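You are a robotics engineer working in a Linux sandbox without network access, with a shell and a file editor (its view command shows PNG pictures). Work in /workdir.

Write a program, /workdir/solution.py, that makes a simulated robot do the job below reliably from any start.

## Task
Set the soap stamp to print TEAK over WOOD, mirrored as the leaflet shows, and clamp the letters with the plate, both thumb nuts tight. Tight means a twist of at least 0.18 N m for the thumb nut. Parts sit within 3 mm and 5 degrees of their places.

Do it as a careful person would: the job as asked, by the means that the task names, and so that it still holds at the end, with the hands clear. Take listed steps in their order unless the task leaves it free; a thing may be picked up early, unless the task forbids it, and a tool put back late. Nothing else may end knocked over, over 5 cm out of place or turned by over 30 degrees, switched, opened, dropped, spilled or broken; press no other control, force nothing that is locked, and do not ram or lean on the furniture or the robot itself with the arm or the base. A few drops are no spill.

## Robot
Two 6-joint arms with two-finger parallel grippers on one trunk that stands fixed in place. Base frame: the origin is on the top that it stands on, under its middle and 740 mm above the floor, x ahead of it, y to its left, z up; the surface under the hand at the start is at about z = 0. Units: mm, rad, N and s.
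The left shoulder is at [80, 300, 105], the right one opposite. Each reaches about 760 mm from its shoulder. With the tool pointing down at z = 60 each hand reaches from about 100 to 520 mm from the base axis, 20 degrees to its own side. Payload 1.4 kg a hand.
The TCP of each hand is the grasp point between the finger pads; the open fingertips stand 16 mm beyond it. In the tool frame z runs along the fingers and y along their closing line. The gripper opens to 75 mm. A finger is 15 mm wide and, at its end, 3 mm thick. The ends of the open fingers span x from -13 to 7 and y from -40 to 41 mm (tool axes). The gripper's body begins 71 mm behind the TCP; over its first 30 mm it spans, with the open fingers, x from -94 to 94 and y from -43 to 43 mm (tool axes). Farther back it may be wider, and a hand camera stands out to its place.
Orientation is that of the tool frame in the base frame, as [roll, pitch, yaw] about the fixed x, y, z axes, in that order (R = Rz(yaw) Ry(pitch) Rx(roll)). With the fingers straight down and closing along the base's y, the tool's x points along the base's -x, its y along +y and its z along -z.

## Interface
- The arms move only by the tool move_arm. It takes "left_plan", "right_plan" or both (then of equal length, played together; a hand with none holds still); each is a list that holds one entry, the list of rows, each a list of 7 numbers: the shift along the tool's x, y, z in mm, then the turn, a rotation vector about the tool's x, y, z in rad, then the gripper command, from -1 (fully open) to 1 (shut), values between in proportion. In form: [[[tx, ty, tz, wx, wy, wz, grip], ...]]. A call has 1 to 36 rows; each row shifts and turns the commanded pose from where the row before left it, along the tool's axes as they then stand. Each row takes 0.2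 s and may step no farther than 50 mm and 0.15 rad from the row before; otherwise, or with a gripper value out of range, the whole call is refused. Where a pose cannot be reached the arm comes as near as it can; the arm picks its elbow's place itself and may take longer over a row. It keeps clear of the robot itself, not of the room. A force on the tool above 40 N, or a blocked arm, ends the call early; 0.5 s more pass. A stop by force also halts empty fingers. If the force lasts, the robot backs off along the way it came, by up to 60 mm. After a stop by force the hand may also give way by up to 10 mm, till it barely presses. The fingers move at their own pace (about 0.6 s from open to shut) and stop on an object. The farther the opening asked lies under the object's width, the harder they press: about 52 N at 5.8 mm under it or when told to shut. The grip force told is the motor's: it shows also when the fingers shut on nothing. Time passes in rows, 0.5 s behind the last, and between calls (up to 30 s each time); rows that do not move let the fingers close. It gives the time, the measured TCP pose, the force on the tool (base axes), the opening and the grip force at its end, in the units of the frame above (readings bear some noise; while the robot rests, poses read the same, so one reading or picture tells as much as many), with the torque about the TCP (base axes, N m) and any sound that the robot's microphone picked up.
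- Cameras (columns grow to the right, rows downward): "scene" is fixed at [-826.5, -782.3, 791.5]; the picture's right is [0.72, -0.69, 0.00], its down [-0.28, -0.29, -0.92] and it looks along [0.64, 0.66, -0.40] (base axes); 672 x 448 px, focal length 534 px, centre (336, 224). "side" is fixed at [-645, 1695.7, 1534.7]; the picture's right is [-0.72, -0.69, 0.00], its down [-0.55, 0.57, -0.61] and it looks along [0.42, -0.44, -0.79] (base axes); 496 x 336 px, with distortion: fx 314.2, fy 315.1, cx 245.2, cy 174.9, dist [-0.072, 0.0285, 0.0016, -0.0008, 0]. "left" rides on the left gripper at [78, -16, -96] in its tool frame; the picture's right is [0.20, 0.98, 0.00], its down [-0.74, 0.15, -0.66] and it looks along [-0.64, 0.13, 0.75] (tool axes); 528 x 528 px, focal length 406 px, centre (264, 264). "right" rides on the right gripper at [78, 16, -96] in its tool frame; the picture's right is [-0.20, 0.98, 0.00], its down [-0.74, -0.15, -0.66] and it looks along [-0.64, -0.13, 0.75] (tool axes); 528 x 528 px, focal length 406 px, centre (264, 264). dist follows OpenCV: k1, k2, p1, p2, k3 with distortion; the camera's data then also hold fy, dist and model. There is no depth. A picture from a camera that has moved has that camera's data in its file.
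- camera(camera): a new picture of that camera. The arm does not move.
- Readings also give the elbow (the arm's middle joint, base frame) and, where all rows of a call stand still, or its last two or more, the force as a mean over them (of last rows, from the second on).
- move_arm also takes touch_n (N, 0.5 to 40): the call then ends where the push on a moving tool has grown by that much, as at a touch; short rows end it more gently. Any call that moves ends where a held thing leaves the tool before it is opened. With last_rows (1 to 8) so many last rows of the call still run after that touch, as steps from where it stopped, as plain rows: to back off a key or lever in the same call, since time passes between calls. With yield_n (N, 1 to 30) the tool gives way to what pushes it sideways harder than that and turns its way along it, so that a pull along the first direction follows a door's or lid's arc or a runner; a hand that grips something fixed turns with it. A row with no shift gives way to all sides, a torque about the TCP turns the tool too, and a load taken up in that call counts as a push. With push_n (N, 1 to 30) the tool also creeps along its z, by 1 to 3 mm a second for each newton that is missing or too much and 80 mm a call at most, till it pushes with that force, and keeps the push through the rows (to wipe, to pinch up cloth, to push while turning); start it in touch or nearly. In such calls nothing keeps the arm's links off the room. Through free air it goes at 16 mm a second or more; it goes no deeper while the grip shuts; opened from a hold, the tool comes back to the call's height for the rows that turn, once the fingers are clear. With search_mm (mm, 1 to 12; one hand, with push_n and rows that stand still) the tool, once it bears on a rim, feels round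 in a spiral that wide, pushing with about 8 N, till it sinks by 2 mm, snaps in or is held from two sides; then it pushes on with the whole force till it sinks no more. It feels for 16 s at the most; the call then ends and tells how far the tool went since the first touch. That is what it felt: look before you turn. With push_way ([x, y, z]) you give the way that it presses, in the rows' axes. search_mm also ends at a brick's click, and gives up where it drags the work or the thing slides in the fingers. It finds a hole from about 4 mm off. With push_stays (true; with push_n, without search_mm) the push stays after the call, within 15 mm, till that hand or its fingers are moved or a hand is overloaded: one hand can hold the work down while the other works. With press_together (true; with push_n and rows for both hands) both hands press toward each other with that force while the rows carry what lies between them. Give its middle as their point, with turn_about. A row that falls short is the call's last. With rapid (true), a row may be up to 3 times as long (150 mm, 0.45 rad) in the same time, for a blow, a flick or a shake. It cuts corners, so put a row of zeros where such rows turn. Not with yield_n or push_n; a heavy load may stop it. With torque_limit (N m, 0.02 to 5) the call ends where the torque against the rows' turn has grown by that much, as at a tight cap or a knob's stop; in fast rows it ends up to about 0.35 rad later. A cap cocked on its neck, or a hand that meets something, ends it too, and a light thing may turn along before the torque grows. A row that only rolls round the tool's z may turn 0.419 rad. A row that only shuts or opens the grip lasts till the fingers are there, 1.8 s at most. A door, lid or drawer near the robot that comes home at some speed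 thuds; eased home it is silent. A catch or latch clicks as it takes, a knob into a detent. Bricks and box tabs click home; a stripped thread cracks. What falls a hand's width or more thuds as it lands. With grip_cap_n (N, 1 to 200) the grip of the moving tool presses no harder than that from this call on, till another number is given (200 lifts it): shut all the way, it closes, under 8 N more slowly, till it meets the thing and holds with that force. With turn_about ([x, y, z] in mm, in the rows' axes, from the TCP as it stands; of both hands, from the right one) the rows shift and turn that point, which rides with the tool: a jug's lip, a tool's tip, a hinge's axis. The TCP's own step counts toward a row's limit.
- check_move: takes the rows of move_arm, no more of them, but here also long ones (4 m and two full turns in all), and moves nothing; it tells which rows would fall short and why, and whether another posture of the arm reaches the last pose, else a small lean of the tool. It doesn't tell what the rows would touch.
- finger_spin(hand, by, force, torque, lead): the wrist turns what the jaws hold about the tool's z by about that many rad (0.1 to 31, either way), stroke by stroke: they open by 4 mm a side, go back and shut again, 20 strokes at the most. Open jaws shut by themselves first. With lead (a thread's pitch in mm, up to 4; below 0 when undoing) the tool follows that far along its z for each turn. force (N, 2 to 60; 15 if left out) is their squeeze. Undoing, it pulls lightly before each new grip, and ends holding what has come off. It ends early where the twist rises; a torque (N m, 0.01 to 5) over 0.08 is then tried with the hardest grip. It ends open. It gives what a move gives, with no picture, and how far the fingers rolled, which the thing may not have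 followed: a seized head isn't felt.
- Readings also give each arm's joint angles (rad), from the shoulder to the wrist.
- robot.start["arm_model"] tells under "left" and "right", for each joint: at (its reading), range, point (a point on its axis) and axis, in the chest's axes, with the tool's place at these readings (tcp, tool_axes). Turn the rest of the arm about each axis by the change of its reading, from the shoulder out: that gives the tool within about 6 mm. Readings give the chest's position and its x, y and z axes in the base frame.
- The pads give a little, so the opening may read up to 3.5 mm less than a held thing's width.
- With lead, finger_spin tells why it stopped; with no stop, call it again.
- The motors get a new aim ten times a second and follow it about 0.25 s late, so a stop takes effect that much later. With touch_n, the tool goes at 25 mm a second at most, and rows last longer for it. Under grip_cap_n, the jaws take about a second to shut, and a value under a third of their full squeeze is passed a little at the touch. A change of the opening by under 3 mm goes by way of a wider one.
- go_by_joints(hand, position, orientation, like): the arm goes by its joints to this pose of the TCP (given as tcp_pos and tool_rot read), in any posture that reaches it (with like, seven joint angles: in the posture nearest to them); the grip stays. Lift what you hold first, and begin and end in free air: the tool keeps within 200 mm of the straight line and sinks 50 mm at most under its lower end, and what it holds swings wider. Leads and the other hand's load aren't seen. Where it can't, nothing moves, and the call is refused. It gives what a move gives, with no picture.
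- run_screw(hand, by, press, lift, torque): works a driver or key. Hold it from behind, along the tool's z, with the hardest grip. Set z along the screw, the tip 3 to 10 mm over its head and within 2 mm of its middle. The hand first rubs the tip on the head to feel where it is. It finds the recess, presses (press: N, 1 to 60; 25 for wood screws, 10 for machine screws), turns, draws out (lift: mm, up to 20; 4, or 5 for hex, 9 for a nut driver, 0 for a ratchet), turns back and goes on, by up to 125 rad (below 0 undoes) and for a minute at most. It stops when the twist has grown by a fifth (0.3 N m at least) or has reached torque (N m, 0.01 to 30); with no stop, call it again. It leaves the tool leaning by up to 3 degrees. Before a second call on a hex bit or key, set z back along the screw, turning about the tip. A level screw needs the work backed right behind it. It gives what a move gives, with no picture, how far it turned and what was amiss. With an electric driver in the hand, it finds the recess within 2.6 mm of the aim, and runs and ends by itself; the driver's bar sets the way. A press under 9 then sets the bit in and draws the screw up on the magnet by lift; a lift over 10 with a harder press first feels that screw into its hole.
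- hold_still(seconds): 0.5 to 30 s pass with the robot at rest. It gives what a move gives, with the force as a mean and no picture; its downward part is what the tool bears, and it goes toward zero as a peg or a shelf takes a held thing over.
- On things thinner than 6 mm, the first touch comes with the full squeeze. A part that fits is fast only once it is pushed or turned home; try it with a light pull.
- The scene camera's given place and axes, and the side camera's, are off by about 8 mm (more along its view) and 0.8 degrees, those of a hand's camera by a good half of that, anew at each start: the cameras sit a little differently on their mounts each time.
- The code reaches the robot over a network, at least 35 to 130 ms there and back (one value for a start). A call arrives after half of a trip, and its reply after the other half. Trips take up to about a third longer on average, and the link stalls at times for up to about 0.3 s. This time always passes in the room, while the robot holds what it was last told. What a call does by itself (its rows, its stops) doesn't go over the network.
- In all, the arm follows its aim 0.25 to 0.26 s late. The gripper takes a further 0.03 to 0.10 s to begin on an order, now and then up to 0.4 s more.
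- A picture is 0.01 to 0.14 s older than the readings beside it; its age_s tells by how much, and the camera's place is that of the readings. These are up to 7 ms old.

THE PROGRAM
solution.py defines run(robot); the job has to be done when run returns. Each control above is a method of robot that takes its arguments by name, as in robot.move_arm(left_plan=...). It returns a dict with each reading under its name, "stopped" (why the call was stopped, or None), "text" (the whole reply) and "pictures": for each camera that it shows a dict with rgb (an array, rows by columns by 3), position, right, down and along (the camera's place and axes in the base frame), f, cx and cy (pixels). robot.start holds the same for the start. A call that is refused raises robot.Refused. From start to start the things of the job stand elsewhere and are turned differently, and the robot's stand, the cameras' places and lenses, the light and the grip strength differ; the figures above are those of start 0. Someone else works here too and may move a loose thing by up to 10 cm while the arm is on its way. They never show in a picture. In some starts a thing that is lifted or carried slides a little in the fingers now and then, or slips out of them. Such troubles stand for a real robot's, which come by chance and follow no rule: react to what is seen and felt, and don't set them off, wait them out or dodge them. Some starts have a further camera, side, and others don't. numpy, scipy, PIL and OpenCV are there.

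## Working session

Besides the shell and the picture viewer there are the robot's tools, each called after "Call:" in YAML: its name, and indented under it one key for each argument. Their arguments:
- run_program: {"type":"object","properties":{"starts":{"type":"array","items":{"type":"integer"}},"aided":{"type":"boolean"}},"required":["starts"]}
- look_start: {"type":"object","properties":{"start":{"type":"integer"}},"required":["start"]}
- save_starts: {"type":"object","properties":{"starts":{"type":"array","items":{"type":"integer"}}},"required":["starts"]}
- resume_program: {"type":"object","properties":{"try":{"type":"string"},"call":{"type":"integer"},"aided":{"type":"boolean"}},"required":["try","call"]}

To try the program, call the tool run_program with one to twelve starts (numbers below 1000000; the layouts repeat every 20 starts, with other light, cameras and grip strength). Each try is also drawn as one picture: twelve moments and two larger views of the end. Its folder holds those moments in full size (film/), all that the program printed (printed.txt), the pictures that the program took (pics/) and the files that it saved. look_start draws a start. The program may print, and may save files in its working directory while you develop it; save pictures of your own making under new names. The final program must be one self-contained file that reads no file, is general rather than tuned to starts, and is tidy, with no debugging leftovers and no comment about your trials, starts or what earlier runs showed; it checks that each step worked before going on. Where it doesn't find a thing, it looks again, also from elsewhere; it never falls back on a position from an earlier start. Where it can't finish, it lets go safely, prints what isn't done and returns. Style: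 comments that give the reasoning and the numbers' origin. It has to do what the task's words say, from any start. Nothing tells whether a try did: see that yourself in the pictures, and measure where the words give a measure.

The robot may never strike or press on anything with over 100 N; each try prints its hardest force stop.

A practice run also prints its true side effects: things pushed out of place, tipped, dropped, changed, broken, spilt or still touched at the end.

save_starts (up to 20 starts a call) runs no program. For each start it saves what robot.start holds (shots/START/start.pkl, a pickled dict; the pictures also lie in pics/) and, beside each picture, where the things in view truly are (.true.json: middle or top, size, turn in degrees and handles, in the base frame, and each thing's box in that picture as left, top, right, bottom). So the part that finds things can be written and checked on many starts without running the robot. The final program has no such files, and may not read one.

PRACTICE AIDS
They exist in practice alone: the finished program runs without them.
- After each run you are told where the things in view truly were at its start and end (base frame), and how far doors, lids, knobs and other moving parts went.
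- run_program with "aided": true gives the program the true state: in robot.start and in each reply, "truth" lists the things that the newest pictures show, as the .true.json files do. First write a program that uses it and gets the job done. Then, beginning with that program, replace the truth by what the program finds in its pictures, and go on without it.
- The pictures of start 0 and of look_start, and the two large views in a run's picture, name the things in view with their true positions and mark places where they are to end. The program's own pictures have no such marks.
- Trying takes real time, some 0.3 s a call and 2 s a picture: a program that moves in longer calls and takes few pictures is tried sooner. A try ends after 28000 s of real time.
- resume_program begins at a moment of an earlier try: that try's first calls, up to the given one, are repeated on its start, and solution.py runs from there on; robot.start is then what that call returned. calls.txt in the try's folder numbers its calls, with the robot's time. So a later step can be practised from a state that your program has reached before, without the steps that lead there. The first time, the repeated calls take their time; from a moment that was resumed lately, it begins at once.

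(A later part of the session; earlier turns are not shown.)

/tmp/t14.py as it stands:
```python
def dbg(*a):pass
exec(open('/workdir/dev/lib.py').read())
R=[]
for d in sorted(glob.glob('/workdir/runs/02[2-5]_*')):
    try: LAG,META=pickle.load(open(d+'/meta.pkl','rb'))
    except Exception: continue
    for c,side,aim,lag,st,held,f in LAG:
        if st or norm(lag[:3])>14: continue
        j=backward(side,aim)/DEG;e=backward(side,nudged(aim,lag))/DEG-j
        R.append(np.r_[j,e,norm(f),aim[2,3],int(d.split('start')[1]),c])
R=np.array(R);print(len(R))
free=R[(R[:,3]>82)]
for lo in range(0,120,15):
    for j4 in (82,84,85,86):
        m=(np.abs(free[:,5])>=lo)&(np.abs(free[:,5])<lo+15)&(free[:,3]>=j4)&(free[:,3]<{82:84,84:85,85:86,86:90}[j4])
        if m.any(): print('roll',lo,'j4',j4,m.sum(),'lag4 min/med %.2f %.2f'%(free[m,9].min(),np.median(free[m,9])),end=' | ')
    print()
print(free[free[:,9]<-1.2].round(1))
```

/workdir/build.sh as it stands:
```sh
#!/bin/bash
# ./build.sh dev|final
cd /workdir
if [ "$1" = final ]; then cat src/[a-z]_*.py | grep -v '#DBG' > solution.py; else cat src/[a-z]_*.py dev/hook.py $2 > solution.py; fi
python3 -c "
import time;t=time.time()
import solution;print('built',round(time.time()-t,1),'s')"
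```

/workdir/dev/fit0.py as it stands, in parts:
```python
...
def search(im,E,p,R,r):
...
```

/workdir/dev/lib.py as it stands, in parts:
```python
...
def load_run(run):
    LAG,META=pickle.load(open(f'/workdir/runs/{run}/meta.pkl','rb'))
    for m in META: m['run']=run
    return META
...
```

```bash
cd /workdir; cat >> /tmp/t14.py <<'E'
print('high roll');m=(np.abs(free[:,5])>=95)&(free[:,3]>83);print(free[m][np.argsort(free[m,5])].round(1))
print('low elbow');m=(R[:,2]<33.5);print(R[m][np.argsort(R[m,2])].round(1)[:25])
E
python3 /tmp/t14.py | sed -n '/high roll/,$p'; python3 - <<'E'
import re
for r in ('143','142'):
    L=open(f'/workdir/runs/025_start{r}/log.txt').read().split('\n')
    print(r);print('\n'.join(l[:150] for l in L if re.search('feel|STATE|stud|seated|twist',l)))
E
```

```text
high roll
[[  18.2   45.7   54.7   85.    75.2 -113.3   -0.    -0.1   -0.1    0.2    0.1    0.1    1.4   58.6  128.    75. ]
 [  18.1   45.7   54.9   84.8   75.  -112.9   -0.    -0.8    1.2   -0.8   -0.1    0.     0.8   57.5  148.    79. ]
 [  18.7   45.1   55.9   84.2   75.4 -112.6   -0.1   -0.3    0.5   -0.2    0.1    0.1    1.4   57.7   88.    75. ]
 [  17.5   45.9   53.1   86.3   74.9 -112.4    0.1   -0.9    1.    -0.5   -0.     0.3    0.6   64.2  148.    77. ]
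 [  17.7   45.4   53.6   86.1   75.1 -112.4   -0.1   -0.8    0.9   -0.5    0.     0.     0.6   65.5  128.    73. ]
 [  19.    44.5   57.7   83.1   75.5 -112.3    0.    -0.1    0.2   -0.3    0.1    0.1    2.2   54.6   88.    79. ]
 [  18.5   45.    56.3   83.9   75.3 -112.3    0.1    0.2   -0.3    0.1    0.    -0.1    1.5   56.8  128.    79. ]
 [  18.4   44.8   57.    83.3   75.  -112.1   -0.     0.     0.    -0.     0.    -0.     2.4   55.3  148.    83. ]
 [  18.1   45.    54.4   85.6   75.4 -111.9    0.    -1.     1.5   -1.     0.1    0.3    0.9   65.    88.    73. ]
 [  22.8   38.2   56.5   84.5   88.5 -104.8    0.    -0.8    1.2   -0.8    0.1   -0.     1.8  110.9  142.   149. ]
 [  58.8   49.    44.9   83.8   86.4 -103.9   -0.    -0.1    0.1    0.2   -0.    -0.     2.2   79.9  107.   821. ]
 [  58.8   48.8   43.4   85.    86.7 -103.8    0.2    0.    -0.3    0.2   -0.     0.2    1.4   87.8  107.   279. ]
 [  62.4   45.6   46.8   83.9   91.9 -103.5   -0.1    0.    -0.2    0.1   -0.     0.1    2.4  102.1  135.   218. ]
 [  59.3   48.5   43.7   85.1   86.3 -103.4    0.1   -0.5    1.1   -0.6    0.     0.1    2.6   88.9  107.   281. ]
 [  62.2   45.5   46.9   83.9   92.3 -102.7    0.1    0.4   -1.1    0.7    0.     0.3    1.8  102.2   95.   166. ]
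 [  18.1   31.9   71.5   83.3   66.1 -101.8    0.2   -0.    -0.2    0.2    0.7    0.5    0.9   88.1  106.   156. ]
 [  30.4   37.8   56.9   83.5   88.7 -100.3   -0.1   -0.1   -0.2   -0.    -0.1   -0.2    1.3  112.9  123.   601. ]
 [  70.3   45.7   50.5   83.2   91.6 -100.1   -0.1    0.2   -0.5    0.4   -0.1    0.1    3.4   83.8  120.   215. ]
 [  69.6   45.7   45.4   85.5   86.7  -98.    -0.2   -0.4    0.5   -0.2    0.    -0.     0.6  102.8  127.   377. ]
 [  39.5   45.6   49.1   83.3   97.8  -95.2    0.    -0.5    0.4   -0.4    0.4    0.1    2.2   96.9  128.  1097. ]
 [  39.4   46.2   48.1   83.8   97.8  -95.     0.     0.    -0.4    0.1   -0.3    0.2    2.2   96.9  128.  1039. ]
 [  21.3   45.8   48.9   83.4   81.8   96.6   -0.    -0.2    0.6   -0.5    0.3    0.2    1.5   96.6  128.  1170. ]
 [  21.4   45.7   49.1   83.3   81.8   96.7   -0.    -0.    -0.4    0.1   -0.3    0.3    3.7   96.7  128.  1128. ]
 [  35.8   46.3   45.9   84.9   89.4   96.9   -0.3    0.1   -0.1   -0.    -0.1   -0.4    1.6   98.6  112.    64. ]
 [  21.6   45.5   49.5   83.1   81.8   96.9   -0.     0.1   -0.4    0.2   -0.2    0.     2.1   96.7  128.  1068. ]
 [  21.5   46.2   48.1   83.7   81.8   97.    -0.1   -0.    -0.     0.2   -0.4   -0.1    3.    96.7  128.  1054. ]
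 [  19.5   41.4   51.3   85.5   89.    98.4   -0.1    0.4   -0.8    0.4   -0.3    0.1    4.5  111.9  123.  1178. ]
 [  19.3   40.9   52.2   85.2   89.    98.5    0.1   -0.3    0.4   -0.5    0.2    0.3    1.1  111.9  123.   482. ]
 [  19.4   41.    52.    85.2   89.    98.7   -0.2   -0.2   -0.1    0.    -0.2    0.2    3.6  111.9  123.   902. ]
 [  19.4   40.6   52.7   85.    89.    99.     0.    -0.5    0.7   -0.6   -0.     0.4    2.1  111.9  123.   496. ]
 [  19.2   40.8   52.4   85.1   89.    99.     0.1    0.3   -0.8    0.5    0.3    0.7    2.2  111.9  123.   831. ]
 [  19.7   41.    52.1   85.2   89.    99.    -0.1    0.1   -0.2   -0.    -0.2   -0.1    2.1  111.9  123.  1118. ]
 [  19.3   40.7   52.6   85.    89.    99.1   -0.2   -0.    -0.5    0.4   -0.4    0.1    2.1  111.9  123.   845. ]
 [  19.3   40.7   52.6   85.    89.    99.1    0.2    0.    -0.4    0.3    0.4    0.6    2.   111.9  123.   773. ]
 [  19.5   41.1   51.9   85.3   89.    99.2    0.1   -0.3    0.3   -0.4    0.     0.4    2.4  111.9  123.  1017. ]
 [  19.4   40.8   52.3   85.1   89.    99.3    0.     0.1   -0.2    0.1   -0.2    0.2    1.5  111.9  123.   873. ]
 [  19.4   41.    52.    85.3   89.    99.4   -0.1   -0.     0.1   -0.1   -0.2    0.1    0.7  111.9  123.   394. ]
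 [  19.3   40.7   52.5   85.    89.    99.4   -0.1    0.2   -0.5    0.3   -0.    -0.     2.3  111.9  123.   859. ]
 [  19.6   41.    52.1   85.2   89.    99.5    0.1   -0.2    0.5   -0.5   -0.2    0.4    1.9  111.9  123.   671. ]
 [  19.3   41.2   51.8   85.4   89.    99.6    0.1   -0.1   -0.    -0.1    0.1   -0.2    2.4  111.9  123.   932. ]
 [  19.2   40.5   53.    84.9   89.   100.2    0.2   -0.4    0.6   -0.3   -0.    -0.     1.   111.9  123.   380. ]
 [  53.5   59.1   32.5   86.9   87.8  108.7   -0.    -0.1   -0.2   -2.8    0.     0.     5.3   55.4  134.   608. ]
 [  53.4   59.    32.9   85.8   88.1  108.8   -0.    -0.1    0.2   -1.6   -0.    -0.1    3.6   54.6  134.   401. ]
 [  53.6   59.2   32.2   86.3   88.1  108.8   -0.1   -0.6    1.4   -1.7   -0.    -0.     3.2   56.   134.   405. ]
 [  53.6   58.2   36.3   85.7   88.1  108.9   -0.    -0.4    1.    -0.6   -0.    -0.     1.3   46.2  134.   409. ]
 [  53.6   59.    32.7   86.    87.9  109.2   -0.    -0.7    1.4   -1.6    0.2    0.2    6.1   56.1  134.   604. ]
 [  53.7   59.2   32.2   86.4   88.1  109.3   -0.     0.2   -0.    -2.3    0.    -0.4    2.2   56.3  134.   403. ]
 [  19.    44.4   56.4   83.2  107.7  109.3    0.1    0.1    0.1    0.1    0.1   -0.     0.7   61.5   96.    99. ]
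 [  53.2   58.2   34.3   85.2   87.9  109.8   -0.     0.1   -0.5   -0.8    0.3   -0.     3.5   55.7  134.   602. ]
 [  24.    55.1   34.5   83.3   76.4  110.8    0.1    0.    -0.5    0.1    0.1   -0.4    2.5   95.1  151.   156. ]
 [  53.6   58.7   33.9   85.1   88.3  111.1   -0.    -1.     1.8   -1.1    0.1   -0.1    0.5   52.8   94.   367. ]
 [  24.3   36.2   70.4   83.6   92.   113.4    0.     0.     0.2   -0.3   -0.2   -0.     0.9   64.6   82.    59. ]
 [  24.9   37.7   66.5   85.3   91.6  113.8    0.2   -0.2    0.2   -0.1    0.2    0.2    0.7   71.2   82.    57. ]
 [  24.7   38.8   67.9   83.5   91.9  113.8    0.1   -0.3    0.5    0.4    0.3    0.1    3.7   56.9   82.    61. ]
 [  25.2   37.8   66.2   85.6   92.1  114.8    0.     0.    -0.1   -0.     0.2   -0.1    2.4   71.5  122.    57. ]
 [  25.    16.4   89.9   84.9  114.2  114.8   -0.     0.     0.2   -0.4   -0.3   -0.4    1.6  106.3   94.   175. ]
 [  22.1   39.9   53.4   84.9   91.7  115.8   -0.1    0.     0.    -0.    -0.4    0.1    4.4  112.5  119.   222. ]]
low elbow
[[ 67.7  60.   26.6  86.3 103.   64.8   0.1  -0.6   1.   -0.8   0.1  -0.    2.4  65.9  81.  111. ]
 [ 67.7  59.6  27.5  85.3 103.   64.    0.1  -0.8   1.7  -0.8   0.3   0.1   1.7  65.3 141.  112. ]
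 [ 56.   60.8  27.9  65.6  95.4   5.9  -0.1   1.3  -2.7   1.5  -0.   -0.1   3.7  63.7  96.   80. ]
 [ 60.5  53.9  28.   82.3  81.9 -33.5   0.    0.2  -0.8   0.6   0.   -0.2   2.2 112.   91.  288. ]
 [ 47.1  54.6  28.   83.8 101.5  47.1   0.1   0.8  -2.2   1.2  -0.    0.1   2.4 105.6  88.   68. ]
 [ 60.2  53.9  28.1  83.1  81.2 -36.1   0.   -0.8   0.9  -0.7   0.1   0.1   0.4 111.2 151.  279. ]
 [ 67.3  59.8  28.4  84.4 103.   65.2   0.   -0.7   1.5  -0.9  -0.1  -0.1   3.   60.2 121.  110. ]
 [ 66.4  53.9  29.   84.1  87.2 -23.9   0.   -0.1   0.1  -1.8   0.3   0.3   2.8 106.1 149.  342. ]
 [ 67.7  58.8  29.2  84.6 102.8  64.7   0.1   0.3  -0.8   0.4  -0.1  -0.4   1.8  65.2 121.  106. ]
 [ 50.1  54.5  29.2  81.8  81.6 -41.9   0.1  -0.7   1.8  -1.2   0.   -0.1   1.5 101.5 134.  239. ]
 [ 67.1  59.   29.3  83.4 102.9  63.3   0.    0.6  -0.9   0.7  -0.    0.    1.7  62.7  81.  115. ]
 [ 46.9  54.2  29.4  82.9 101.8  46.1   0.2  -0.9   1.7  -0.8  -0.    0.2   5.8 102.5 148.   72. ]
 [ 67.2  58.9  29.4  83.3 102.9  63.9   0.1   1.   -2.2   1.3   0.1  -0.1   2.1  63.3 141.  116. ]
 [ 54.8  54.2  29.5  80.5 108.5  55.2  -0.    0.1  -0.4   0.1   0.    0.    2.3 105.2 142.  292. ]
 [ 48.1  53.9  29.6  81.6  74.9 -37.4   0.1  -0.2   0.2  -0.3  -0.   -0.    4.  106.1  96.  204. ]
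 [-21.9  66.7  29.6  77.4  48.4  98.1  -0.    1.4  -2.3   1.2   0.2  -0.    1.2  74.5  91.  243. ]
 [  3.6  45.6  29.6  80.6  69.3 -38.3   0.2  -0.7   1.1  -0.6   0.2  -0.1   0.5 177.9  98.  131. ]
 [ 47.7  55.2  29.9  84.6  77.8 -41.9   0.   -0.1  -0.4   0.2   0.    0.3   2.3  91.9 124.   66. ]
 [ 41.2  58.4  30.   76.6  65.  -46.3  -0.1  -0.1   0.3  -0.2   0.3   0.1   0.9  71.9 134.  145. ]
 [ 19.8  60.7  30.1  86.4 103.9  71.8   0.1   0.9  -2.5   1.7  -0.1  -0.2   1.3  44.5  94.  323. ]
 [ 50.   54.   30.3  80.7  81.2 -42.2   0.    0.8  -1.3   0.5   0.   -0.    1.6 101.2  94.  274. ]
 [ 42.4  58.9  30.4  75.5  65.6 -45.2  -0.1   0.5  -1.    0.6  -0.1  -0.2   2.5  66.2 134.  147. ]
 [  5.9  48.5  30.5  74.8  68.6 -10.2   0.2  -0.3   0.1   0.    0.3  -0.1   0.9 158.6 134.  506. ]
 [ 47.9  54.1  30.9  83.8 102.9  47.5  -0.1  -0.2   0.1  -0.   -0.   -0.1   2.3  96.1 127.  318. ]
 [  1.4  54.4  31.1  80.2  44.5 -89.   -0.1   0.5  -1.5   0.9   0.3  -0.1   2.6 122.6 151.  232. ]]
143
[c48 p24 t88] STATE survey at call 48
[c296 p81 t570] STATE letters at call 296
[c314 p87 t592]    feel [-1.04 -0.64  0.23] 26.81 f [ 0.14 -1.   -0.9 ]
[c315 p87 t594]    feel [-0.8  -0.34  0.23] 24.21 f [-0.14  1.2  -1.1 ]
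[c316 p87 t595]    feel [-1.27 -0.44  0.23] 21.46 f [0.09 0.2  0.6 ]
[c317 p87 t596]    feel [-0.9  -0.53  0.23] 18.11 f [-1.17  1.76 -0.9 ]
[c318 p87 t597]    feel [-1.54 -1.    0.23] 14.14 f [ 1.2   0.14 -1.8 ]
[c320 p88 t598]    feel [-0.51 -0.68  0.27] 12.04 f [ 1.93 -0.73 -0.5 ]
[c322 p89 t600]    feel [ 0.28 -0.97 -0.11] 7.16 f [-2.13  3.32  0.1 ]
[c328 p90 t606]   fit seated 0.89 84 [ 0.3  -0.79 -0.12] [ 0.04  0.18 -0.2 ]
[c328 p90 t606] STATE plate at call 328
[c342 p94 t629]    stud -1.22 [-0.65  0.9  -1.49] f [0.9 2.  6.1]
[c344 p94 t632]    stud -1.49 [ 0.56  0.12 -1.36] f [1.2 2.7 6.2]
[c346 p94 t635]    stud -1.36 [ 1.54  0.54 -1.75] f [0.9 1.9 6.7]
[c348 p94 t638]    stud -1.75 [ 0.95 -0.27 -1.86] f [0.7 2.5 6.6]
[c350 p94 t641]    stud -1.86 [ 0.55 -0.17 -1.76] f [1.3 2.1 6.9]
[c352 p94 t644]    stud -1.76 [-0.64  0.04 -1.78] f [0.9 3.1 6. ]
[c354 p94 t646]    stud -1.78 [ 0.15 -0.67 -1.67] f [1.3 0.9 6.8]
[c356 p94 t649]    stud -1.67 [-0.59  0.04 -2.08] f [-1.5 -1.2  4.3]
[c358 p94 t652]    stud -2.08 [-0.75  0.28 -1.79] f [1.7 2.  7.5]
[c360 p94 t655]    stud -1.79 [ 0.59  0.53 -1.78] f [1.4 1.7 7.2]
[c362 p94 t658]    stud -1.78 [-0.56 -1.4  -1.49] f [1.1 1.5 7.2]
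[c364 p94 t661]    stud -1.49 [ 0.34  0.98 -1.67] f [0.4 2.9 6.4]
[c366 p94 t664]    stud -1.67 [ 0.22 -0.8  -1.87] f [1.3 1.5 7.1]
[c368 p94 t667]    stud -1.87 [-0.91 -0.15 -1.79] f [1.  1.4 8. ]
[c370 p94 t669]    stud -1.79 [ 1.29 -0.83 -1.95] f [-0.1  0.5  5.7]
[c372 p94 t672]    stud -1.95 [ 0.72  1.06 -1.56] f [1.8 1.9 7.2]
[c374 p94 t675]    stud -1.56 [-0.49 -1.18 -1.48] f [0.9 1.6 7.2]
[c376 p94 t678]    stud -1.48 [-0.5  -1.12 -1.58] f [1.6 0.2 6.7]
[c378 p94 t681]    stud -1.58 [-1.6   0.25 -3.83] f [1.8 2.3 6.3]
[c529 p94 t1003]    twist [-0.55  0.48  0.03  0.2  -0.16  2.92] [-0.32  0.35  0.28] [-0.7 -0.1  0.1] 26.3
[c546 p98 t1034]    stud -0.38 [-0.39 -0.04 -2.43] f [0.8 0.9 2.7]
[c585 p98 t1202]    twist [-0.12  0.63 -0.09  0.07  0.02  2.68] [-0.14 -0.03  0.33] [-2.8  0.  -0.8] 26.8
142
[c48 p24 t91] STATE survey at call 48
[c368 p100 t724] STATE letters at call 368
[c386 p106 t748]    feel [-0.53  0.01 -0.04] 27.02 f [ 0.6 -0.1 -0.9]
[c387 p106 t749]    feel [-0.61 -0.27 -0.04] 23.62 f [-0.81  1.5  -1.  ]
[c388 p106 t750]    feel [-0.5  -0.17 -0.04] 20.92 f [ 0.2 -0.7 -0.9]
[c389 p106 t751]    feel [-0.98  0.14 -0.04] 18.42 f [ 0.8 -0.8 -0.7]
[c390 p106 t752]    feel [-0.67  0.24 -0.04] 16.22 f [-0.2 -0.5 -0.1]
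[c392 p107 t754]    feel [-0.39 -0.63  0.08] 12.9 f [ 0.09  1.3  -1.  ]
[c394 p108 t755]    feel [ 0.5  -0.04  0.01] 10.7 f [ 1.2  -0.89 -0.6 ]
[c396 p109 t756]    feel [ 0.14 -0.14  0.1 ] 7.52 f [ 0.21 -1.1  -0.8 ]
[c402 p110 t763]   fit seated 0.92 93 [ 0.16 -0.55 -0.09] [ 0.07  0.21 -0.13]
[c402 p110 t763] STATE plate at call 402
[c416 p114 t787]    stud -1.02 [-0.61  0.22 -3.66] f [0.6 0.1 1.3]
[c566 p114 t1105]    twist [-0.41  0.3   0.2   0.44  0.02  2.05] [-0.25  0.38  0.28] [3.3 1.2 1.1] 26.2
[c600 p122 t1169]    stud -0.59 [ 0.32  0.36 -2.79] f [-0.8 -0.3  0.8]
[c639 p122 t1338]    twist [-0.42  0.95  0.12  0.09  0.01  2.8 ] [-0.18 -0.05  0.44] [-1.6  1.3  0. ] 26.2
```

```bash
cd /workdir; cat > /tmp/t15.py <<'E'
def dbg(*a):pass
exec(open('/workdir/dev/lib.py').read())
for d in sorted(glob.glob('/workdir/runs/02[2-5]_*')):
    try: M=load_run(d.split('/')[-1])
    except Exception: continue
    last=None;out=[]
    for m in M:
        h=[t for t in m['truth'] if t['name']=='type holder']
        if h:
            c=np.r_[h[0]['centre'][:2],h[0]['yaw']]
            if last is not None and np.abs(c-last).max()>1.5: out.append((m['call'],m['pic'],(c-last).round(1).tolist()))
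            if last is None or np.abs(c-last).max()>1.5: last=c
    if out: print(d[-12:],out)
E
python3 /tmp/t15.py; grep -n 'stroke' runs/025_start143/log.txt | sed -n '1,60p' | cut -c1-130 | awk 'NR%4==1'; grep LAG runs/025_start143/log.txt
```

```text
025_start143 [(534, 95, [3.0, 3.0, 0.0])]
254:[c379 p94 t684]    stroke 0.98 False 26.0 [ 0.93 -0.67 -0.01]
261:[c395 p94 t717]    stroke 5.12 False 26.0 [-0.26  0.46  0.04]
268:[c411 p94 t752]    stroke 9.24 False 26.8 [-0.09  0.23  0.04]
272:[c427 p94 t786]    stroke 13.32 False 26.8 [-0.24  0.26  0.06]
276:[c443 p94 t820]    stroke 17.39 False 26.0 [-0.04  0.3   0.02]
280:[c459 p94 t854]    stroke 21.46 False 26.5 [-0.08  0.28 -0.01]
284:[c475 p94 t887]    stroke 25.53 False 26.8 [-0.2   0.37  0.06]
288:[c491 p94 t921]    stroke 29.59 False 26.8 [-0.32  0.49  0.02]
292:[c507 p94 t955]    stroke 33.64 False 26.0 [-0.19  0.42  0.05]
296:[c523 p94 t988]    stroke 37.07 False 26.3 [ 0.09 -0.13  0.04]
311:[c551 p98 t1058]    stroke 7.45 False 26.0 [-0.12  0.37  0.04]
315:[c567 p98 t1129]    stroke 24.1 False 26.3 [-0.05 -0.2  -0.01]
319:[c583 p98 t1194]    stroke 37.05 False 26.8 [-0.01 -0.05  0.  ]
[c387 p94 t701]   LAG right [2.61 6.86 1.9 ] [ 1.2  -1.38  3.43] [-6.6 -6.3  6.3]
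[c391 p94 t709]   LAG right [3.41 5.65 2.27] [ 0.9  -1.21 -1.48] [-1.2 -0.7  1.6]
[c395 p94 t717]   LAG right [2.51 5.75 2.13] [ 0.86 -0.92 -1.38] [3.5 3.5 4.7]
[c399 p94 t726]   LAG right [2.8  7.78 0.69] [ 1.09 -1.52  2.35] [-15.  -16.8   0.4]
[c403 p94 t734]   LAG right [2.2  5.88 1.06] [ 0.84 -0.93 -1.6 ] [3.5 4.1 1.6]
[c404 p94 t736]   LAG right [2.5  5.38 1.26] [ 0.82 -0.8  -1.15] [-1.7 -2.4  0. ]
```

```bash
cd /workdir; cat src/a_math.py src/c_vision.py
```

```text
import collections
import contextlib
import itertools

import cv2
import numpy as np
from scipy.optimize import least_squares
from scipy.spatial import ConvexHull
from scipy.spatial.transform import Rotation

DEG = np.pi / 180
X, Y, Z = np.eye(3)


# ----------------------------------------------------------------------------------------------
# Poses: 4 x 4 matrices, in mm and rad
# ----------------------------------------------------------------------------------------------

def turn(vector):
    return cv2.Rodrigues(np.array(vector, float))[0]


def turn_vector(matrix):
    return Rotation.from_matrix(matrix[:3, :3]).as_rotvec()


def pose(position=(0, 0, 0), rotation=np.eye(3)):
    result = np.eye(4)
    result[:3, :3], result[:3, 3] = rotation, position
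    return result


def inverse(frame):
    return pose(-frame[:3, :3].T @ frame[:3, 3], frame[:3, :3].T)


def apply(frame, points):
    return np.asarray(points) @ frame[:3, :3].T + frame[:3, 3]


def nudged(frame, step):
    """The frame shifted by step[:3] and turned by step[3:], both in its own axes."""
    return frame @ pose(step[:3], turn(step[3:]))


def difference(frame, other):
    """The step that nudges frame into other."""
    between = inverse(frame) @ other
    return np.r_[between[:3, 3], turn_vector(between)]


def shifted(frame, offset):
    return pose(frame[:3, 3] + offset, frame[:3, :3])


def turn_about(point, vector):
    return pose(point, turn(vector)) @ pose(-point)


def lying_flat(x, y, z, yaw):
    return pose((x, y, z), turn(yaw * Z))


def spun(frame, angle):
    return frame @ pose(rotation=turn(angle * Z))


def ramp(value, low, high):
    """0 at low, 1 at high and beyond."""
    return np.clip((value - low) / (high - low), 0, 1)


def yaw_of(frame):
    return np.arctan2(frame[1, 0], frame[0, 0])


def unit(vector):
    return vector / np.maximum(np.linalg.norm(vector, axis=-1, keepdims=True), 1e-9)


def norm(vector):
    return float(np.linalg.norm(vector))


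def weights(*spreads):
    """Information matrix of independent errors with these standard deviations."""
    return np.diag(1 / np.square(np.array(spreads, float)))


# ----------------------------------------------------------------------------------------------
# Pictures
# ----------------------------------------------------------------------------------------------

# The left hand is the mirror image of the right one.
HANDED = {"left": -1, "right": 1}
MOUNT = {side: pose((78.3, 16.2 * sign, -96.2), Rotation.from_matrix(
    [[-0.2029 * sign, -0.7384, -0.6432], [0.9792, -0.1528 * sign, -0.1335 * sign],
     [0.0, -0.6569, 0.7540]]).as_matrix()) for side, sign in HANDED.items()}
FULL_OPENING = 75.0

# The outline of a finger as the hand's camera sees it, as (tool x, outwards from the pad, tool z):
# tip, outside of the tip, knee, root, and both ends of the pad's far edge. First the finger on
# the camera's side, then the other.
FINGER_OUTLINES = np.array([
    [(5.1, 0, 16), (6.5, 1.8, 13.9), (6.5, 6.6, -13.1), (6.6, 19.9, -45.1), (-15.5, 0, 14.3), (-41.9, 0, -37.6)],
    [(5.0, 0, 16), (7.4, 1.3, 13.2), (7.5, 5.9, -13.7), (8.0, 18.7, -45.5), (-8.7, 0, 13.2), (-45.0, 0, -36.8)]])
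# Cross-sections of a finger: tool z, far edge, near edge, thickness.
FINGER_SECTIONS = np.array([(16, -7, 5.5, 1.5), (13, -9.5, 7, 2.2), (-13, -28, 7, 6.6),
                            (-45, -51, 7.5, 20), (-71, -69, 7.5, 22)])


def finger_corners(opening, sign, sections):
    return np.array([(x, sign * (opening / 2 + outwards), z) for z, far, near, thick in sections
                     for x in (far, near) for outwards in (0, thick)])


def glare(colours):
    """1 where the lamp's reflection has washed out the hue, as it may on a whole face."""
    return ramp(colours.mean(-1), 200, 225)


class Shot:
    """One picture of a hand camera, with where that camera stood."""

    def __init__(self, picture, side, opening, white):
        self.side, self.opening = side, opening
        self.focal = picture["f"]
        self.centre = np.array([picture["cx"], picture["cy"]]) - 0.5     # pixels count from 0
        axes = np.array([picture["right"], picture["down"], picture["along"]]).T
        self.reading = pose(picture["position"], Rotation.from_matrix(axes).as_matrix())
        self.camera = self.reading              # in the base frame; calibration improves on it
        self.hand = inverse(MOUNT[side])        # the tool's frame in the camera's
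        self.raw = np.asarray(picture["rgb"])
        self.size = np.array(self.raw.shape[1::-1])
        self.balance(white)

    def balance(self, white):
        """Takes out the colour cast. The materials are told apart by hue, as shadows are deep."""
        self.rgb = cv2.GaussianBlur(self.raw * np.float32(white.mean() / white), (0, 0), 0.6)

    def channel(self, colour, rgb=None):
        red, green, blue = np.moveaxis(self.rgb if rgb is None else rgb, -1, 0)
        excess = {"blue": lambda: blue - red,
                  "red": lambda: red - np.maximum(green, blue) - 0.7 * np.maximum(green - blue, 0),      # wood is orange
                  "steel": lambda: 2 * (np.minimum(red, blue) - green),      # all round it is green, blue or yellow
                  # Wood is as yellow as brass, but redder.
                  "brass": lambda: np.minimum(red, green) - blue - 0.5 * np.maximum(red - green, 0)}
        return excess[colour]() / (red + green + blue + 15)

    def project(self, frame, points):
        """Pixels of points that are given in a frame, itself given in the camera's."""
        seen = apply(frame, points)
        return seen[..., :2] / np.maximum(seen[..., 2:], 1) * self.focal + self.centre

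    def seen_from_here(self, frame):
        return inverse(self.camera) @ frame

    def pixel_of(self, point):
        return self.project(inverse(self.camera), point)

    def point_at(self, pixels, height):
        """Where the rays through these pixels come down to that height."""
        flat = (np.asarray(pixels, float) - self.centre) / self.focal
        rays = np.concatenate([flat, np.ones_like(flat[..., :1])], -1) @ self.camera[:3, :3].T
        return self.camera[:3, 3] + rays * (height - self.camera[2, 3]) / np.minimum(rays[..., 2:], -1e-3)

    def paint(self, mask, frame, solids, value=1, corner=(0, 0)):
        for solid in solids:
            if apply(frame, solid)[:, 2].min() > 5:
                pixels = np.round((self.project(frame, solid) - corner) * 16).astype(np.int32)
                cv2.fillConvexPoly(mask, cv2.convexHull(pixels), value, shift=4)
        return mask

    def blank(self):
        return np.zeros(self.raw.shape[:2], np.uint8)

    def finger_mask(self):
        solids = [finger_corners(self.opening, sign, FINGER_SECTIONS[i:i + 2])
                  for sign in (-1, 1) for i in range(len(FINGER_SECTIONS) - 1)]
        return self.paint(self.blank(), self.hand, solids)

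    def cover(self, things, border):
        """Mask of these things (frame in the camera's, shape), widened by a border in pixels."""
        mask = self.blank()
        for frame, shape in things:
            self.paint(mask, frame, shape.solids)
        return cv2.dilate(mask, np.ones((border, border), np.uint8))

    def open_view(self, things=(), border=3):
        """Pixels that neither the hand nor these things cover."""
        mask = self.finger_mask() | self.cover(things, border)
        self.paint(mask, self.hand, [np.array(list(itertools.product((-50, 9), (-70, 70), (-56, -110))), float)])
        mask[:2] = mask[-2:] = mask[:, :2] = mask[:, -2:] = 1
        return cv2.dilate(mask, np.ones((5, 5), np.uint8)) == 0

    @staticmethod
    def well_inside(view):
        return cv2.erode(np.uint8(view), np.ones((31, 31), np.uint8), borderValue=0) > 0

    def look_up(self, mask, pixels):
        column, row = np.clip(np.round(pixels), 0, self.size - 1).astype(int).T
        return mask[row, column]

    def across(self, pixels, normals, offsets):
        """Colours along each normal, averaged over a little of the edge."""
        along = np.c_[normals[:, 1], -normals[:, 0]]
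        total = 0
        for aside in (-1.2, 0, 1.2):
            at = np.float32((pixels + aside * along)[:, None] + offsets[:, None] * normals[:, None])
            total = total + cv2.remap(self.rgb, at[..., 0], at[..., 1], cv2.INTER_LINEAR,
                                      borderMode=cv2.BORDER_REPLICATE)
        return total / 3

    def normals(self, frame, points, directions, outwards):
        pixels = self.project(frame, points)
        along = unit(self.project(frame, points + 0.1 * directions) - pixels)
        normals = np.c_[-along[:, 1], along[:, 0]]
        leaving = ((self.project(frame, points + 0.1 * outwards) - pixels) * normals).sum(1)
        return pixels, normals * np.where(leaving < 0, -1, 1)[:, None]


def strongest(evidence, sharpness, offsets, reach):
    """For each row, the offset of the best peak of evidence, set finely by the peak of sharpness."""
    peaks = np.zeros(evidence.shape, bool)
    peaks[:, 2:-2] = (evidence[:, 2:-2] >= evidence[:, 1:-3]) & (evidence[:, 2:-2] > evidence[:, 3:-1])
    worth = np.where(peaks & (evidence > 1), np.sqrt(np.abs(evidence)), 0) * np.exp(-0.5 * (offsets / reach) ** 2)
    close = np.abs(np.arange(len(offsets)) - worth.argmax(1)[:, None]) <= 2
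    best = np.clip(np.where(close, sharpness, -np.inf).argmax(1), 1, len(offsets) - 2)
    before, at, after = (sharpness[np.arange(len(best)), best + i] for i in (-1, 0, 1))
    fine = np.clip(0.25 * (before - after) / np.minimum(before - 2 * at + after, -1e-6), -0.25, 0.25)
    return offsets[best] + fine, worth.max(1) > 0


def match_edges(shot, shape, frame, view, reach, folds):
    """Finds the shape's visible edges within reach pixels of where the frame puts them."""
    points, directions, face, other, kind = np.split(shape.edges, [3, 6, 9, 12], axis=1)
    eye = inverse(frame)[:3, 3]
    facing, other_facing = ((unit(eye - points) * normal).sum(1) for normal in (face, other))
    rim = kind[:, 0] == RIM
    outline = (facing * other_facing < 0) & (~rim | (facing > 0) & (shape.colour != "blue"))
    fold = (facing > 0.06) & (other_facing > 0.06) & ((face * other).sum(1) < 0.7)      # blunt ones don't show
    outwards = np.where(outline[:, None], face + other, other)
    if len(shape.solids) > 1:       # an outline in front of the part itself has no change of hue
        outline &= ~shape.meets(eye, points + 0.4 * outwards, beyond=True)
    if len(shape.bulk) > 1:
        hidden = shape.meets(eye, points)
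        outline, fold = outline & ~hidden, fold & ~hidden
    wanted = (outline & (folds | ~rim) | fold & folds) & shot.look_up(view, shot.project(frame, points))
    if wanted.sum() < 8:
        return None
    points, outline, rim = points[wanted], outline[wanted, None], rim[wanted, None]
    pixels, normals = shot.normals(frame, points, directions[wanted], outwards[wanted])
    offsets = np.arange(-reach - 2, reach + 2.01, 0.5)
    colours = shot.across(pixels, normals, offsets)
    hue = shot.channel(shape.colour, colours)
    change = colours[:, 2:] - colours[:, :-2]
    brightness = colours.mean(2)[:, 1:-1] + 12
    # The wall of an opening is darker than the face round it. 1 is what stands out of the grain.
    sharpness = np.where(rim, -change.mean(2), np.linalg.norm(change, axis=2) / np.sqrt(3))
    leaves_part = np.maximum((hue[:, :-2] - hue[:, 2:]) / 0.02, -glare(colours[:, :-2]) * change.mean(2) / 8)
    evidence = np.where(outline & ~rim, leaves_part, sharpness / brightness / 0.04)
    found_at, found = strongest(evidence, sharpness, offsets[1:-1], reach)
    return points[found], (pixels + normals * found_at[:, None])[found], normals[found], len(points)


class Fit:
    """A frame in the camera's frame, with how well the picture bears it out."""

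    def __init__(self, frame, information, matched, expected):
        self.frame, self.information, self.matched = frame, information, matched
        self.share = matched / max(expected, 1)


def align(shot, matcher, frame, guess, trust, stages):
    """Moves the frame till its edges lie on those that the matcher finds, drawn towards the guess."""
    for reach, folds in stages:
        matches = matcher(frame, reach, folds)
        if matches is None or len(matches[0]) < 6:
            return Fit(guess, np.zeros((6, 6)), 0, 1)
        points, pixels, normals, expected = matches
        spread = max(0.5, reach / 4)
        for _ in range(3):
            misses = ((pixels - shot.project(frame, points)) * normals).sum(1)
            seen = apply(frame, points)
            slope = np.c_[normals, -(normals * seen[:, :2]).sum(1) / seen[:, 2]] * shot.focal / seen[:, 2:]
            slope = slope @ frame[:3, :3]
            slopes = np.c_[slope, np.cross(points, slope)]
            # Neighbours on an edge err alike, so each counts for a quarter; outliers for less.
            weight = 0.25 / (spread ** 2 + misses ** 2)
            information = (slopes.T * weight) @ slopes
            frame = nudged(frame, np.linalg.solve(
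                information + trust, slopes.T @ (weight * misses) + trust @ difference(frame, guess)))
    return Fit(frame, information, int((np.abs(misses) < 0.9).sum()), expected)


def fit_shape(shot, shape, guess, trust, reach, view=None, restarts=0):
    """Fits a shape from a guess that is within about reach pixels; poor fits are tried anew."""
    view = shot.open_view() if view is None else view

    def matcher(frame, within, folds):
        return match_edges(shot, shape, frame, view, within, folds)

    coarse = [(r, False) for r in (35, 25, 14, 8, 5) if r <= reach]
    fine = [(3, True), (2, True), (2, True)]
    best = align(shot, matcher, guess, guess, trust, coarse + [(4, True)] * (reach >= 4) + fine)
    scatter = np.linalg.cholesky(np.linalg.inv(trust + weights(2, 2, 1.5, *[1.5 / np.ptp(shape.corners)] * 3)))
    dice = np.random.default_rng(0)
    for _ in range(restarts):
        if best.share > 0.85:
            break
        again = align(shot, matcher, nudged(best.frame, scatter @ dice.normal(size=6)), guess, trust,
                      [(7, True), (5, True)] + fine)
        best = again if again.matched > best.matched else best
    return best


def fit_fingers(shots):
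    """The tool's frame in the camera's, from the outline of the open fingers in these shots."""
    first = shots[0]
    rows = []
    for outline, sign in zip(FINGER_OUTLINES, HANDED[first.side] * np.array([1, -1])):
        corners = (outline + (0, first.opening / 2, 0)) * (1, sign, 1)
        lines = [(0, 1, 2, Z), (1, 2, 8, Y), (2, 3, 8, Y), (4, 5, 12, -X - Y)]
        for start, end, count, outwards in lines + [(0, 4, 3, Z - Y)] * int(sign != HANDED[first.side]):
            along = corners[end] - corners[start]
            for share in (np.arange(count) + 1) / (count + 1) * (0.65 if end == 3 else 1):
                rows.append(np.r_[corners[start] + share * along, unit(along), outwards * (1, sign, 1)])
    points, directions, outwards = np.split(np.array(rows), 3, axis=1)

    def matcher(frame, reach, _):
        # The fingers are darker than the ground, and they alone stand still from shot to shot.
        pixels, normals = first.normals(frame, points, directions, outwards)
        offsets = np.arange(-reach - 2, reach + 2.01, 0.5)
        grey = np.percentile([shot.across(pixels, normals, offsets).mean(2) for shot in shots], 70, axis=0)
        rise = grey[:, 2:] - grey[:, :-2]
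        found_at, found = strongest(rise / 3, rise, offsets[1:-1], reach)
        return points[found], (pixels + normals * found_at[:, None])[found], normals[found], len(points)

    # The mount is off by about 5 mm but only 0.3 degrees an axis.
    guess = inverse(MOUNT[first.side])
    return align(first, matcher, guess, guess, weights(6, 6, 8, 0.002, 0.002, 0.002),
                 [(reach, False) for reach in (50, 35, 20, 10, 5, 3, 2)])
```

```bash
cd /workdir; cat src/e_finding.py; ./build.sh final; awk '{print length}' solution.py | sort -n | awk '{a[NR]=$1} END{print NR, a[NR], a[int(NR*.99)], a[int(NR*.95)]}'; awk 'length>120' solution.py | wc -l; ./build.sh dev
```

```text
# ----------------------------------------------------------------------------------------------
# Finding the parts in pictures
# ----------------------------------------------------------------------------------------------

# Halfway between the hue of each material and that of the nearest other one (wood, or the board).
HUE_LIMIT = {"blue": 0.09, "steel": -0.045, "brass": 0.09, "red": 0.11}

# The raised letters as they read on the blocks, that is mirrored: strokes 1.8 mm wide. N, I and L
# lie on the board as well and must not be mistaken for the others.
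STROKES = {
    "T": [[(-5.5, 5.5), (5.5, 5.5)], [(0, 5.5), (0, -5.5)]],
    "E": [[(-5, 5.5), (4.3, 5.5), (4.3, -5.5), (-5, -5.5)], [(4.3, 0), (-3, 0)]],
    "A": [[(-5.3, -5.5), (0, 5.5), (5.3, -5.5)], [(-3, -1.4), (3, -1.4)]],
    "K": [[(4.2, 5.5), (4.2, -5.5)], [(-4.5, 5.5), (3.8, 0), (-4.5, -5.5)]],
    "W": [[(-5.7, 5.5), (-3, -5.5), (0, 2), (3, -5.5), (5.7, 5.5)]],
    "O": [[(-2.3, 5.4), (2.3, 5.4), (5.3, 2.3), (5.3, -2.3), (2.3, -5.4), (-2.3, -5.4), (-5.3, -2.3),
           (-5.3, 2.3), (-2.3, 5.4)]],
    "D": [[(4.2, 5.5), (4.2, -5.5), (-1, -5.5), (-5.2, -2.3), (-5.2, 2.3), (-1, 5.5), (4.2, 5.5)]],
    "N": [[(-4.6, 5.5), (-4.6, -5.5), (4.6, 5.5), (4.6, -5.5)]],
    "I": [[(0, 5.5), (0, -5.5)]],
    "L": [[(3.7, 5.5), (3.7, -5.5), (-4.3, -5.5)]]}
LETTERS = "".join(STROKES)
# A letter counts as read where its votes lead by this much. One good view gives an O a lead of
# about 0.4 over a D, and the other letters over 1.
SURE = 0.4


def resting_turns(*families, spin=0.0):
    return [[turn(yaw * DEG * Z) @ turn(np.array(tip) * DEG) @ turn(spin * Z) for yaw in yaws] for tip, yaws in families]


# A block stands, lies on a flat side, or lies on its foot's flange with the head lower; its ends are
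# much alike in silhouette, so each way round is tried. A nut lies flat, leans, stands on its rim or
# lies upside down.
RESTING = {
    BLOCK: resting_turns(((0, 0, 0), range(0, 180, 15)), *itertools.product(
        ((0, 90, 0), (96, 0, 0)), (range(0, 180, 15), range(180, 360, 15)))),
    NUT: resting_turns(((0, 0, 0), [0]), *[((tip, 0, 0), range(0, 360, 30)) for tip in (20, 40, 60)],
                       ((90, 0, 0), range(0, 360, 20)), ((180, 0, 0), [0]), spin=FLAT / 2)}


def evidence_of(shot, colour, view):
    """1 where a pixel has that colour, -1 where it hasn't, 0 where it is covered or washed out."""
    return np.float32(np.clip((shot.channel(colour) - HUE_LIMIT[colour]) / 0.03, glare(shot.rgb) - 1, 1) * view)


def search_flat(shots, shape, height, middle, extent):
    """Likely frames, best first, of the holder or the plate with its top face at that height."""
    cell = 3.0
    steps = np.arange(-extent - 120, extent + 120, cell)
    grid = np.stack([*np.meshgrid(middle[0] + steps, middle[1] + steps), np.full((len(steps),) * 2, height)], -1)
    total = np.zeros(grid.shape[:2], np.float32)
    for shot in shots:
        pixels = np.float32(shot.pixel_of(grid))
        near = np.linalg.norm(grid - shot.camera[:3, 3], axis=-1) < 520
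        total += near * cv2.remap(evidence_of(shot, shape.colour, shot.open_view()), pixels[..., 0], pixels[..., 1],
                                  cv2.INTER_LINEAR)
    total = np.clip(total, -1, 1)
    kernel_grid = np.stack(np.meshgrid(*[np.arange(-40, 41) * cell] * 2), -1)
    half, top = shape.corners.max(0)[:2], shape.corners[:, 2].max()
    found = []
    for yaw in np.arange(0, 180, 4) * DEG:
        outside = (np.abs(kernel_grid @ turn(yaw * Z)[:2, :2]) - half).max(-1)
        kernel = np.float32(np.where(outside < 0, 1, -0.7 * (outside > 3) * (outside < 18)))
        _, score, _, (column, row) = cv2.minMaxLoc(cv2.matchTemplate(total, kernel, cv2.TM_CCORR))
        found.append((score / (outside < 0).sum(), lying_flat(*grid[row + 40, column + 40] - top * Z, yaw)))
    return sorted(found, key=lambda entry: -entry[0])


def read_letter(shot, frame, view):
    """How well each letter, at each quarter turn, matches the block's top face (correlation)."""
    ray = unit(inverse(frame)[:3, 3] - BODY_TOP * Z)
    steps = np.arange(-32, 33) / 4
    face = np.stack([*np.meshgrid(steps, steps), np.full((len(steps),) * 2, BODY_TOP)], -1)
    pixels = np.float32(shot.project(frame, face))
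    inner = slice(6, -6)
    scores = np.zeros((len(LETTERS), 4))
    if ray[2] < 0.3 or shot.look_up(view, pixels[inner, inner].reshape(-1, 2)).mean() < 0.97:
        return scores
    seen = cv2.remap(shot.rgb[..., :2].sum(2), pixels[..., 0], pixels[..., 1], cv2.INTER_LINEAR)
    seen = np.log(np.minimum(seen, np.float32(np.percentile(seen[inner, inner], 85))) + 20)     # without glints
    # A raised stroke hides a strip of the face behind it, and a far one is blurred.
    hidden = -ray[:2] / ray[2] * (LETTER_TOP - 0.3 - BODY_TOP)
    blur = 4 * frame[2, 3] / shot.focal * 0.9
    for (index, letter), quarter in itertools.product(enumerate(LETTERS), range(4)):
        drawn = np.full(seen.shape, 255, np.uint8)
        for stroke, share in itertools.product(STROKES[letter], np.linspace(0, 1, 2 + int(norm(hidden)))):
            corners = np.array(stroke) @ turn(quarter * np.pi / 2 * Z)[:2, :2].T + share * hidden
            cv2.polylines(drawn, [np.int32((corners * 4 + 32) * 16)], False, 0, 6, shift=4)
        drawn = cv2.GaussianBlur(np.float32(drawn), (0, 0), blur)[inner, inner]
        scores[index, quarter] = cv2.matchTemplate(seen, drawn, cv2.TM_CCOEFF_NORMED).max()
    return np.clip(scores, 0, 0.95)


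def collar_side(shot, frame, view):
    """A nut's frame, turned over if the picture has the grey collar on the wheel's other face."""
    over = frame @ turn_about((COLLAR_HEIGHT + NUT_HEIGHT) / 2 * Z, np.pi * X)
    facing = unit(inverse(frame)[:3, 3] - NUT.middle)[2]
    plain, collared = (frame, over) if facing > 0 else (over, frame)
    on_wheel = view & (cv2.erode(shot.paint(shot.blank(), frame, NUT.solids), np.ones((3, 3), np.uint8)) > 0)
    rings = [shot.project(collared, ring) for ring in (circle(0.7 * COLLAR_RADIUS, 0), circle(12, COLLAR_HEIGHT))]
    collar, wheel = (shot.look_up(shot.channel("red"), ring[shot.look_up(on_wheel, ring)]) for ring in rings)
    if abs(facing) < 0.3 or min(len(collar), len(wheel)) < 6 or np.median(wheel) < HUE_LIMIT["red"]:
        return frame
    return collared if np.median(collar) < 0.3 * np.median(wheel) else plain


class Sighting:
    """A part as one picture shows it. Its frame is in the base frame."""

    def __init__(self, shot, shape, fit, view):
        frame = collar_side(shot, fit.frame, view) if shape is NUT else fit.frame
        # A tilt that is within the error of a fit is taken for such an error.
        self.shape, self.share, self.frame = shape, fit.share, shape.levelled(shot.camera @ frame, 2.2)
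        self.middle = apply(self.frame, shape.middle)
        self.distance = norm(self.middle - shot.camera[:3, 3])
        self.in_view = shot.look_up(view, shot.project(fit.frame, shape.edges[:, :3])).mean()
        self.votes, self.merit = np.zeros((len(LETTERS), 4)), fit.share
        if shape is BLOCK:
            scores = read_letter(shot, fit.frame, view)
            # Log-likelihoods. Far, slanting and badly fitted faces are misread, so they count less.
            steepness = unit(inverse(fit.frame)[:3, 3] - BODY_TOP * Z)[2]
            self.votes = -np.log(1 - scores ** 2) * (
                ramp(steepness, 0.35, 0.7) * ramp(self.distance, 420, 270) * ramp(fit.share, 0.35, 0.7))
            # A letter's top points along the foot, which is plain to see on a lying block.
            self.votes[:, 1::2] *= self.frame[2, 2] > 0.9
            crosswise = scores[:, 1::2].max() > max(0.6, scores[:, ::2].max() + 0.08)
            self.merit += 0.25 * max(0, scores[:, ::2].max() - 0.5) - 0.3 * crosswise
        self.worth = (max(self.merit, 0) * self.in_view) ** 2 / self.distance


def sight(shot, shape, frame, view, leaning=False):
    """Fits a part near this frame. Unless it leans on something, its height and tilt are known better than its place."""
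    height, tilt = (4, 0.2) if leaning or shape.leans(frame) else (2.5, 0.03)
    sightings = []
    # The flanges hardly show in a silhouette, so a standing block is tried both ways.
    for guess in [frame] + [spun(frame, np.pi / 2)] * int(shape is BLOCK and frame[2, 2] > 0.9):
        to_base = np.kron(np.eye(2), guess[:3, :3])
        trust = to_base.T @ weights(5, 5, height, tilt, tilt, 0.15) @ to_base
        guess = shot.seen_from_here(guess)
        fit = fit_shape(shot, shape, guess, trust, 8 if guess[2, 3] > 200 else 14, view, restarts=2 + 4 * (frame[2, 2] < 0.9))
        sightings.append(Sighting(shot, shape, fit, view))
    best = max(sightings, key=lambda sighting: sighting.merit)
    best.votes[:, ::2] += 3 * (best.share - min(s.share for s in sightings)) * ramp(best.distance, 420, 270)
    return best


def find_plate(shot, view, expected):
    """The plate, at an expected frame or wherever else the picture shows it; None if it doesn't."""
    def guesses():
        yield from ((frame, 0.06) for frame in expected)
        # It lies low, on its rests or on the board, or else askew on the letters.
        for height, tilt in ((RESTS_TOP, 0.06), (45, 0.2)):
            score, frame = search_flat([shot], PLATE, height, shot.point_at(shot.centre + (0, -100), height), 200)[0]
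            if score > 0.2:
                yield frame, tilt

    for frame, tilt in guesses():
        trust = weights(8, 8, 80 * tilt, tilt, 0.7 * tilt, 0.06)
        fit = fit_shape(shot, PLATE, shot.seen_from_here(frame), trust, 25, view, restarts=8)
        dbg("fit", "plate", shot, PLATE, fit, shot.seen_from_here(frame))  #DBG
        if fit.share > 0.6 and fit.matched > 40:
            return Sighting(shot, PLATE, fit, view)
    return None


def silhouette_matches(shot, shape, evidence, pixel, ground_at):
    """For each way of resting, the frame whose silhouette covers most of the colour near this pixel."""
    # Near an edge, the part may be on the one level or on the other.
    grounds = {ground_at(shot.point_at(pixel, height) + aside) for height in (4, 20, 36)
               for aside in 6 * np.array([X, -X, Y, -Y])}
    scale = min(1.0, 1.2 * apply(inverse(shot.camera), shot.point_at(pixel, max(grounds) + 12))[2] / shot.focal)
    to_patch = np.c_[scale * np.eye(2), 60 - scale * pixel]
    patch = cv2.warpAffine(evidence, to_patch, (120, 120))
    # A block's dark letter, and a nut's collar and highlight, are parts of them.
    patch = cv2.morphologyEx(patch, cv2.MORPH_CLOSE, np.ones((5, 5) if shape is BLOCK else (15, 15), np.uint8))
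    if shape is NUT:        # only the dark bore tells which way it leans
        red = np.log(cv2.warpAffine(shot.rgb[..., 0], to_patch, (120, 120), borderValue=255) + 10)
        square = np.ones((11, 11), np.uint8)
        patch[(cv2.erode(patch, square) > 0) & (cv2.morphologyEx(red, cv2.MORPH_BLACKHAT, square) > 0.4)] = -1
    results = []
    for ground, family in itertools.product(grounds, RESTING[shape]):
        tried = []
        for rotation in family:
            height = ground - ((shape.corners - shape.middle) @ rotation[2]).min()
            frame = pose(shot.point_at(pixel, height) - rotation @ shape.middle, rotation)
            drawn = np.zeros((76, 76), np.float32)
            parts = [(solid, 1) for solid in shape.solids]
            facing = unit(apply(inverse(frame), shot.camera[:3, 3]))[2]
            if abs(facing) > 0.3 and shape is NUT:
                parts.append((circle(BORE / 2, NUT_HEIGHT * (facing > 0)), -2))
            elif facing > 0.3:      # seen from aside, a block's face is too dark to show its hue
                parts.append((shape.solids[1][4:], 0.2 + 0.8 * ramp(facing * rotation[2, 2], 0.7, 0.9)))
            for solid, value in parts:
                corners = (shot.project(shot.seen_from_here(frame), solid) - pixel) * scale + 38
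                cv2.fillConvexPoly(drawn, cv2.convexHull(np.int32(corners * 16)), value, shift=4)
            _, score, _, place = cv2.minMaxLoc(cv2.matchTemplate(patch, drawn, cv2.TM_CCORR))
            moved = shot.point_at(pixel + (np.array(place) - 22) / scale, height) - shot.point_at(pixel, height)
            tried.append((score, score / max(np.abs(drawn).sum(), 1), shifted(frame, moved)))
        results.append(max(tried, key=lambda entry: entry[0]))
    return sorted(results, key=lambda entry: -entry[0])


def likeliest(shot, shape, view, matches):
    """The best sighting from these matches, if any. Most parts stand, and few lean on something."""
    best, best_odds = None, 0
    for leaning, (score, filled, frame) in itertools.product((False, True), matches):
        good = best is not None and best.share > 0.7
        if filled < 0.25 or score < (0.8 if good else 0.65) * matches[0][0] or leaning and (good or frame[2, 2] > 0.98):
            continue
        sighting = sight(shot, shape, frame, view, leaning)
        odds = score / matches[0][0] + sighting.merit + 0.1 * (sighting.frame[2, 2] > 0.98) - 0.15 * leaning
        if sighting.share > 0.35 and odds > best_odds:
            best, best_odds = sighting, odds
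    return best


def find_parts(shot, shape, view, ground_at):
    """All blocks, or all nuts, that the picture shows within 420 mm.

    From under 30 degrees above the ground, a standing block can't be told from one that lies farther off.
    """
    evidence = evidence_of(shot, shape.colour, view)
    sightings = []
    for _ in range(14):
        depth = cv2.distanceTransform(np.uint8(cv2.GaussianBlur(evidence, (0, 0), 1) > 0.3), cv2.DIST_L2, 3)
        _, radius, _, pixel = cv2.minMaxLoc(depth)
        if radius < 3:
            break
        pixel = np.array(pixel, float)
        distance = norm(shot.point_at(pixel, BOARD_TOP + 12) - shot.camera[:3, 3])
        done = cv2.circle(shot.blank(), tuple(pixel.astype(int)), int(radius + 3), 1, -1)
        if distance < min(420, 2 * (shot.camera[2, 3] - BOARD_TOP - 12)) and radius * distance / shot.focal > 2.5:
            sighting = likeliest(shot, shape, view, silhouette_matches(shot, shape, evidence, pixel, ground_at))
            if sighting is not None:
                sightings.append(sighting)
                done |= shot.cover([(shot.seen_from_here(sighting.frame), shape)], 5)
        evidence[done > 0] = np.minimum(evidence[done > 0], 0)
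    return sightings
built 0.7 s
2361 138 122 109
31
built 0.7 s
```

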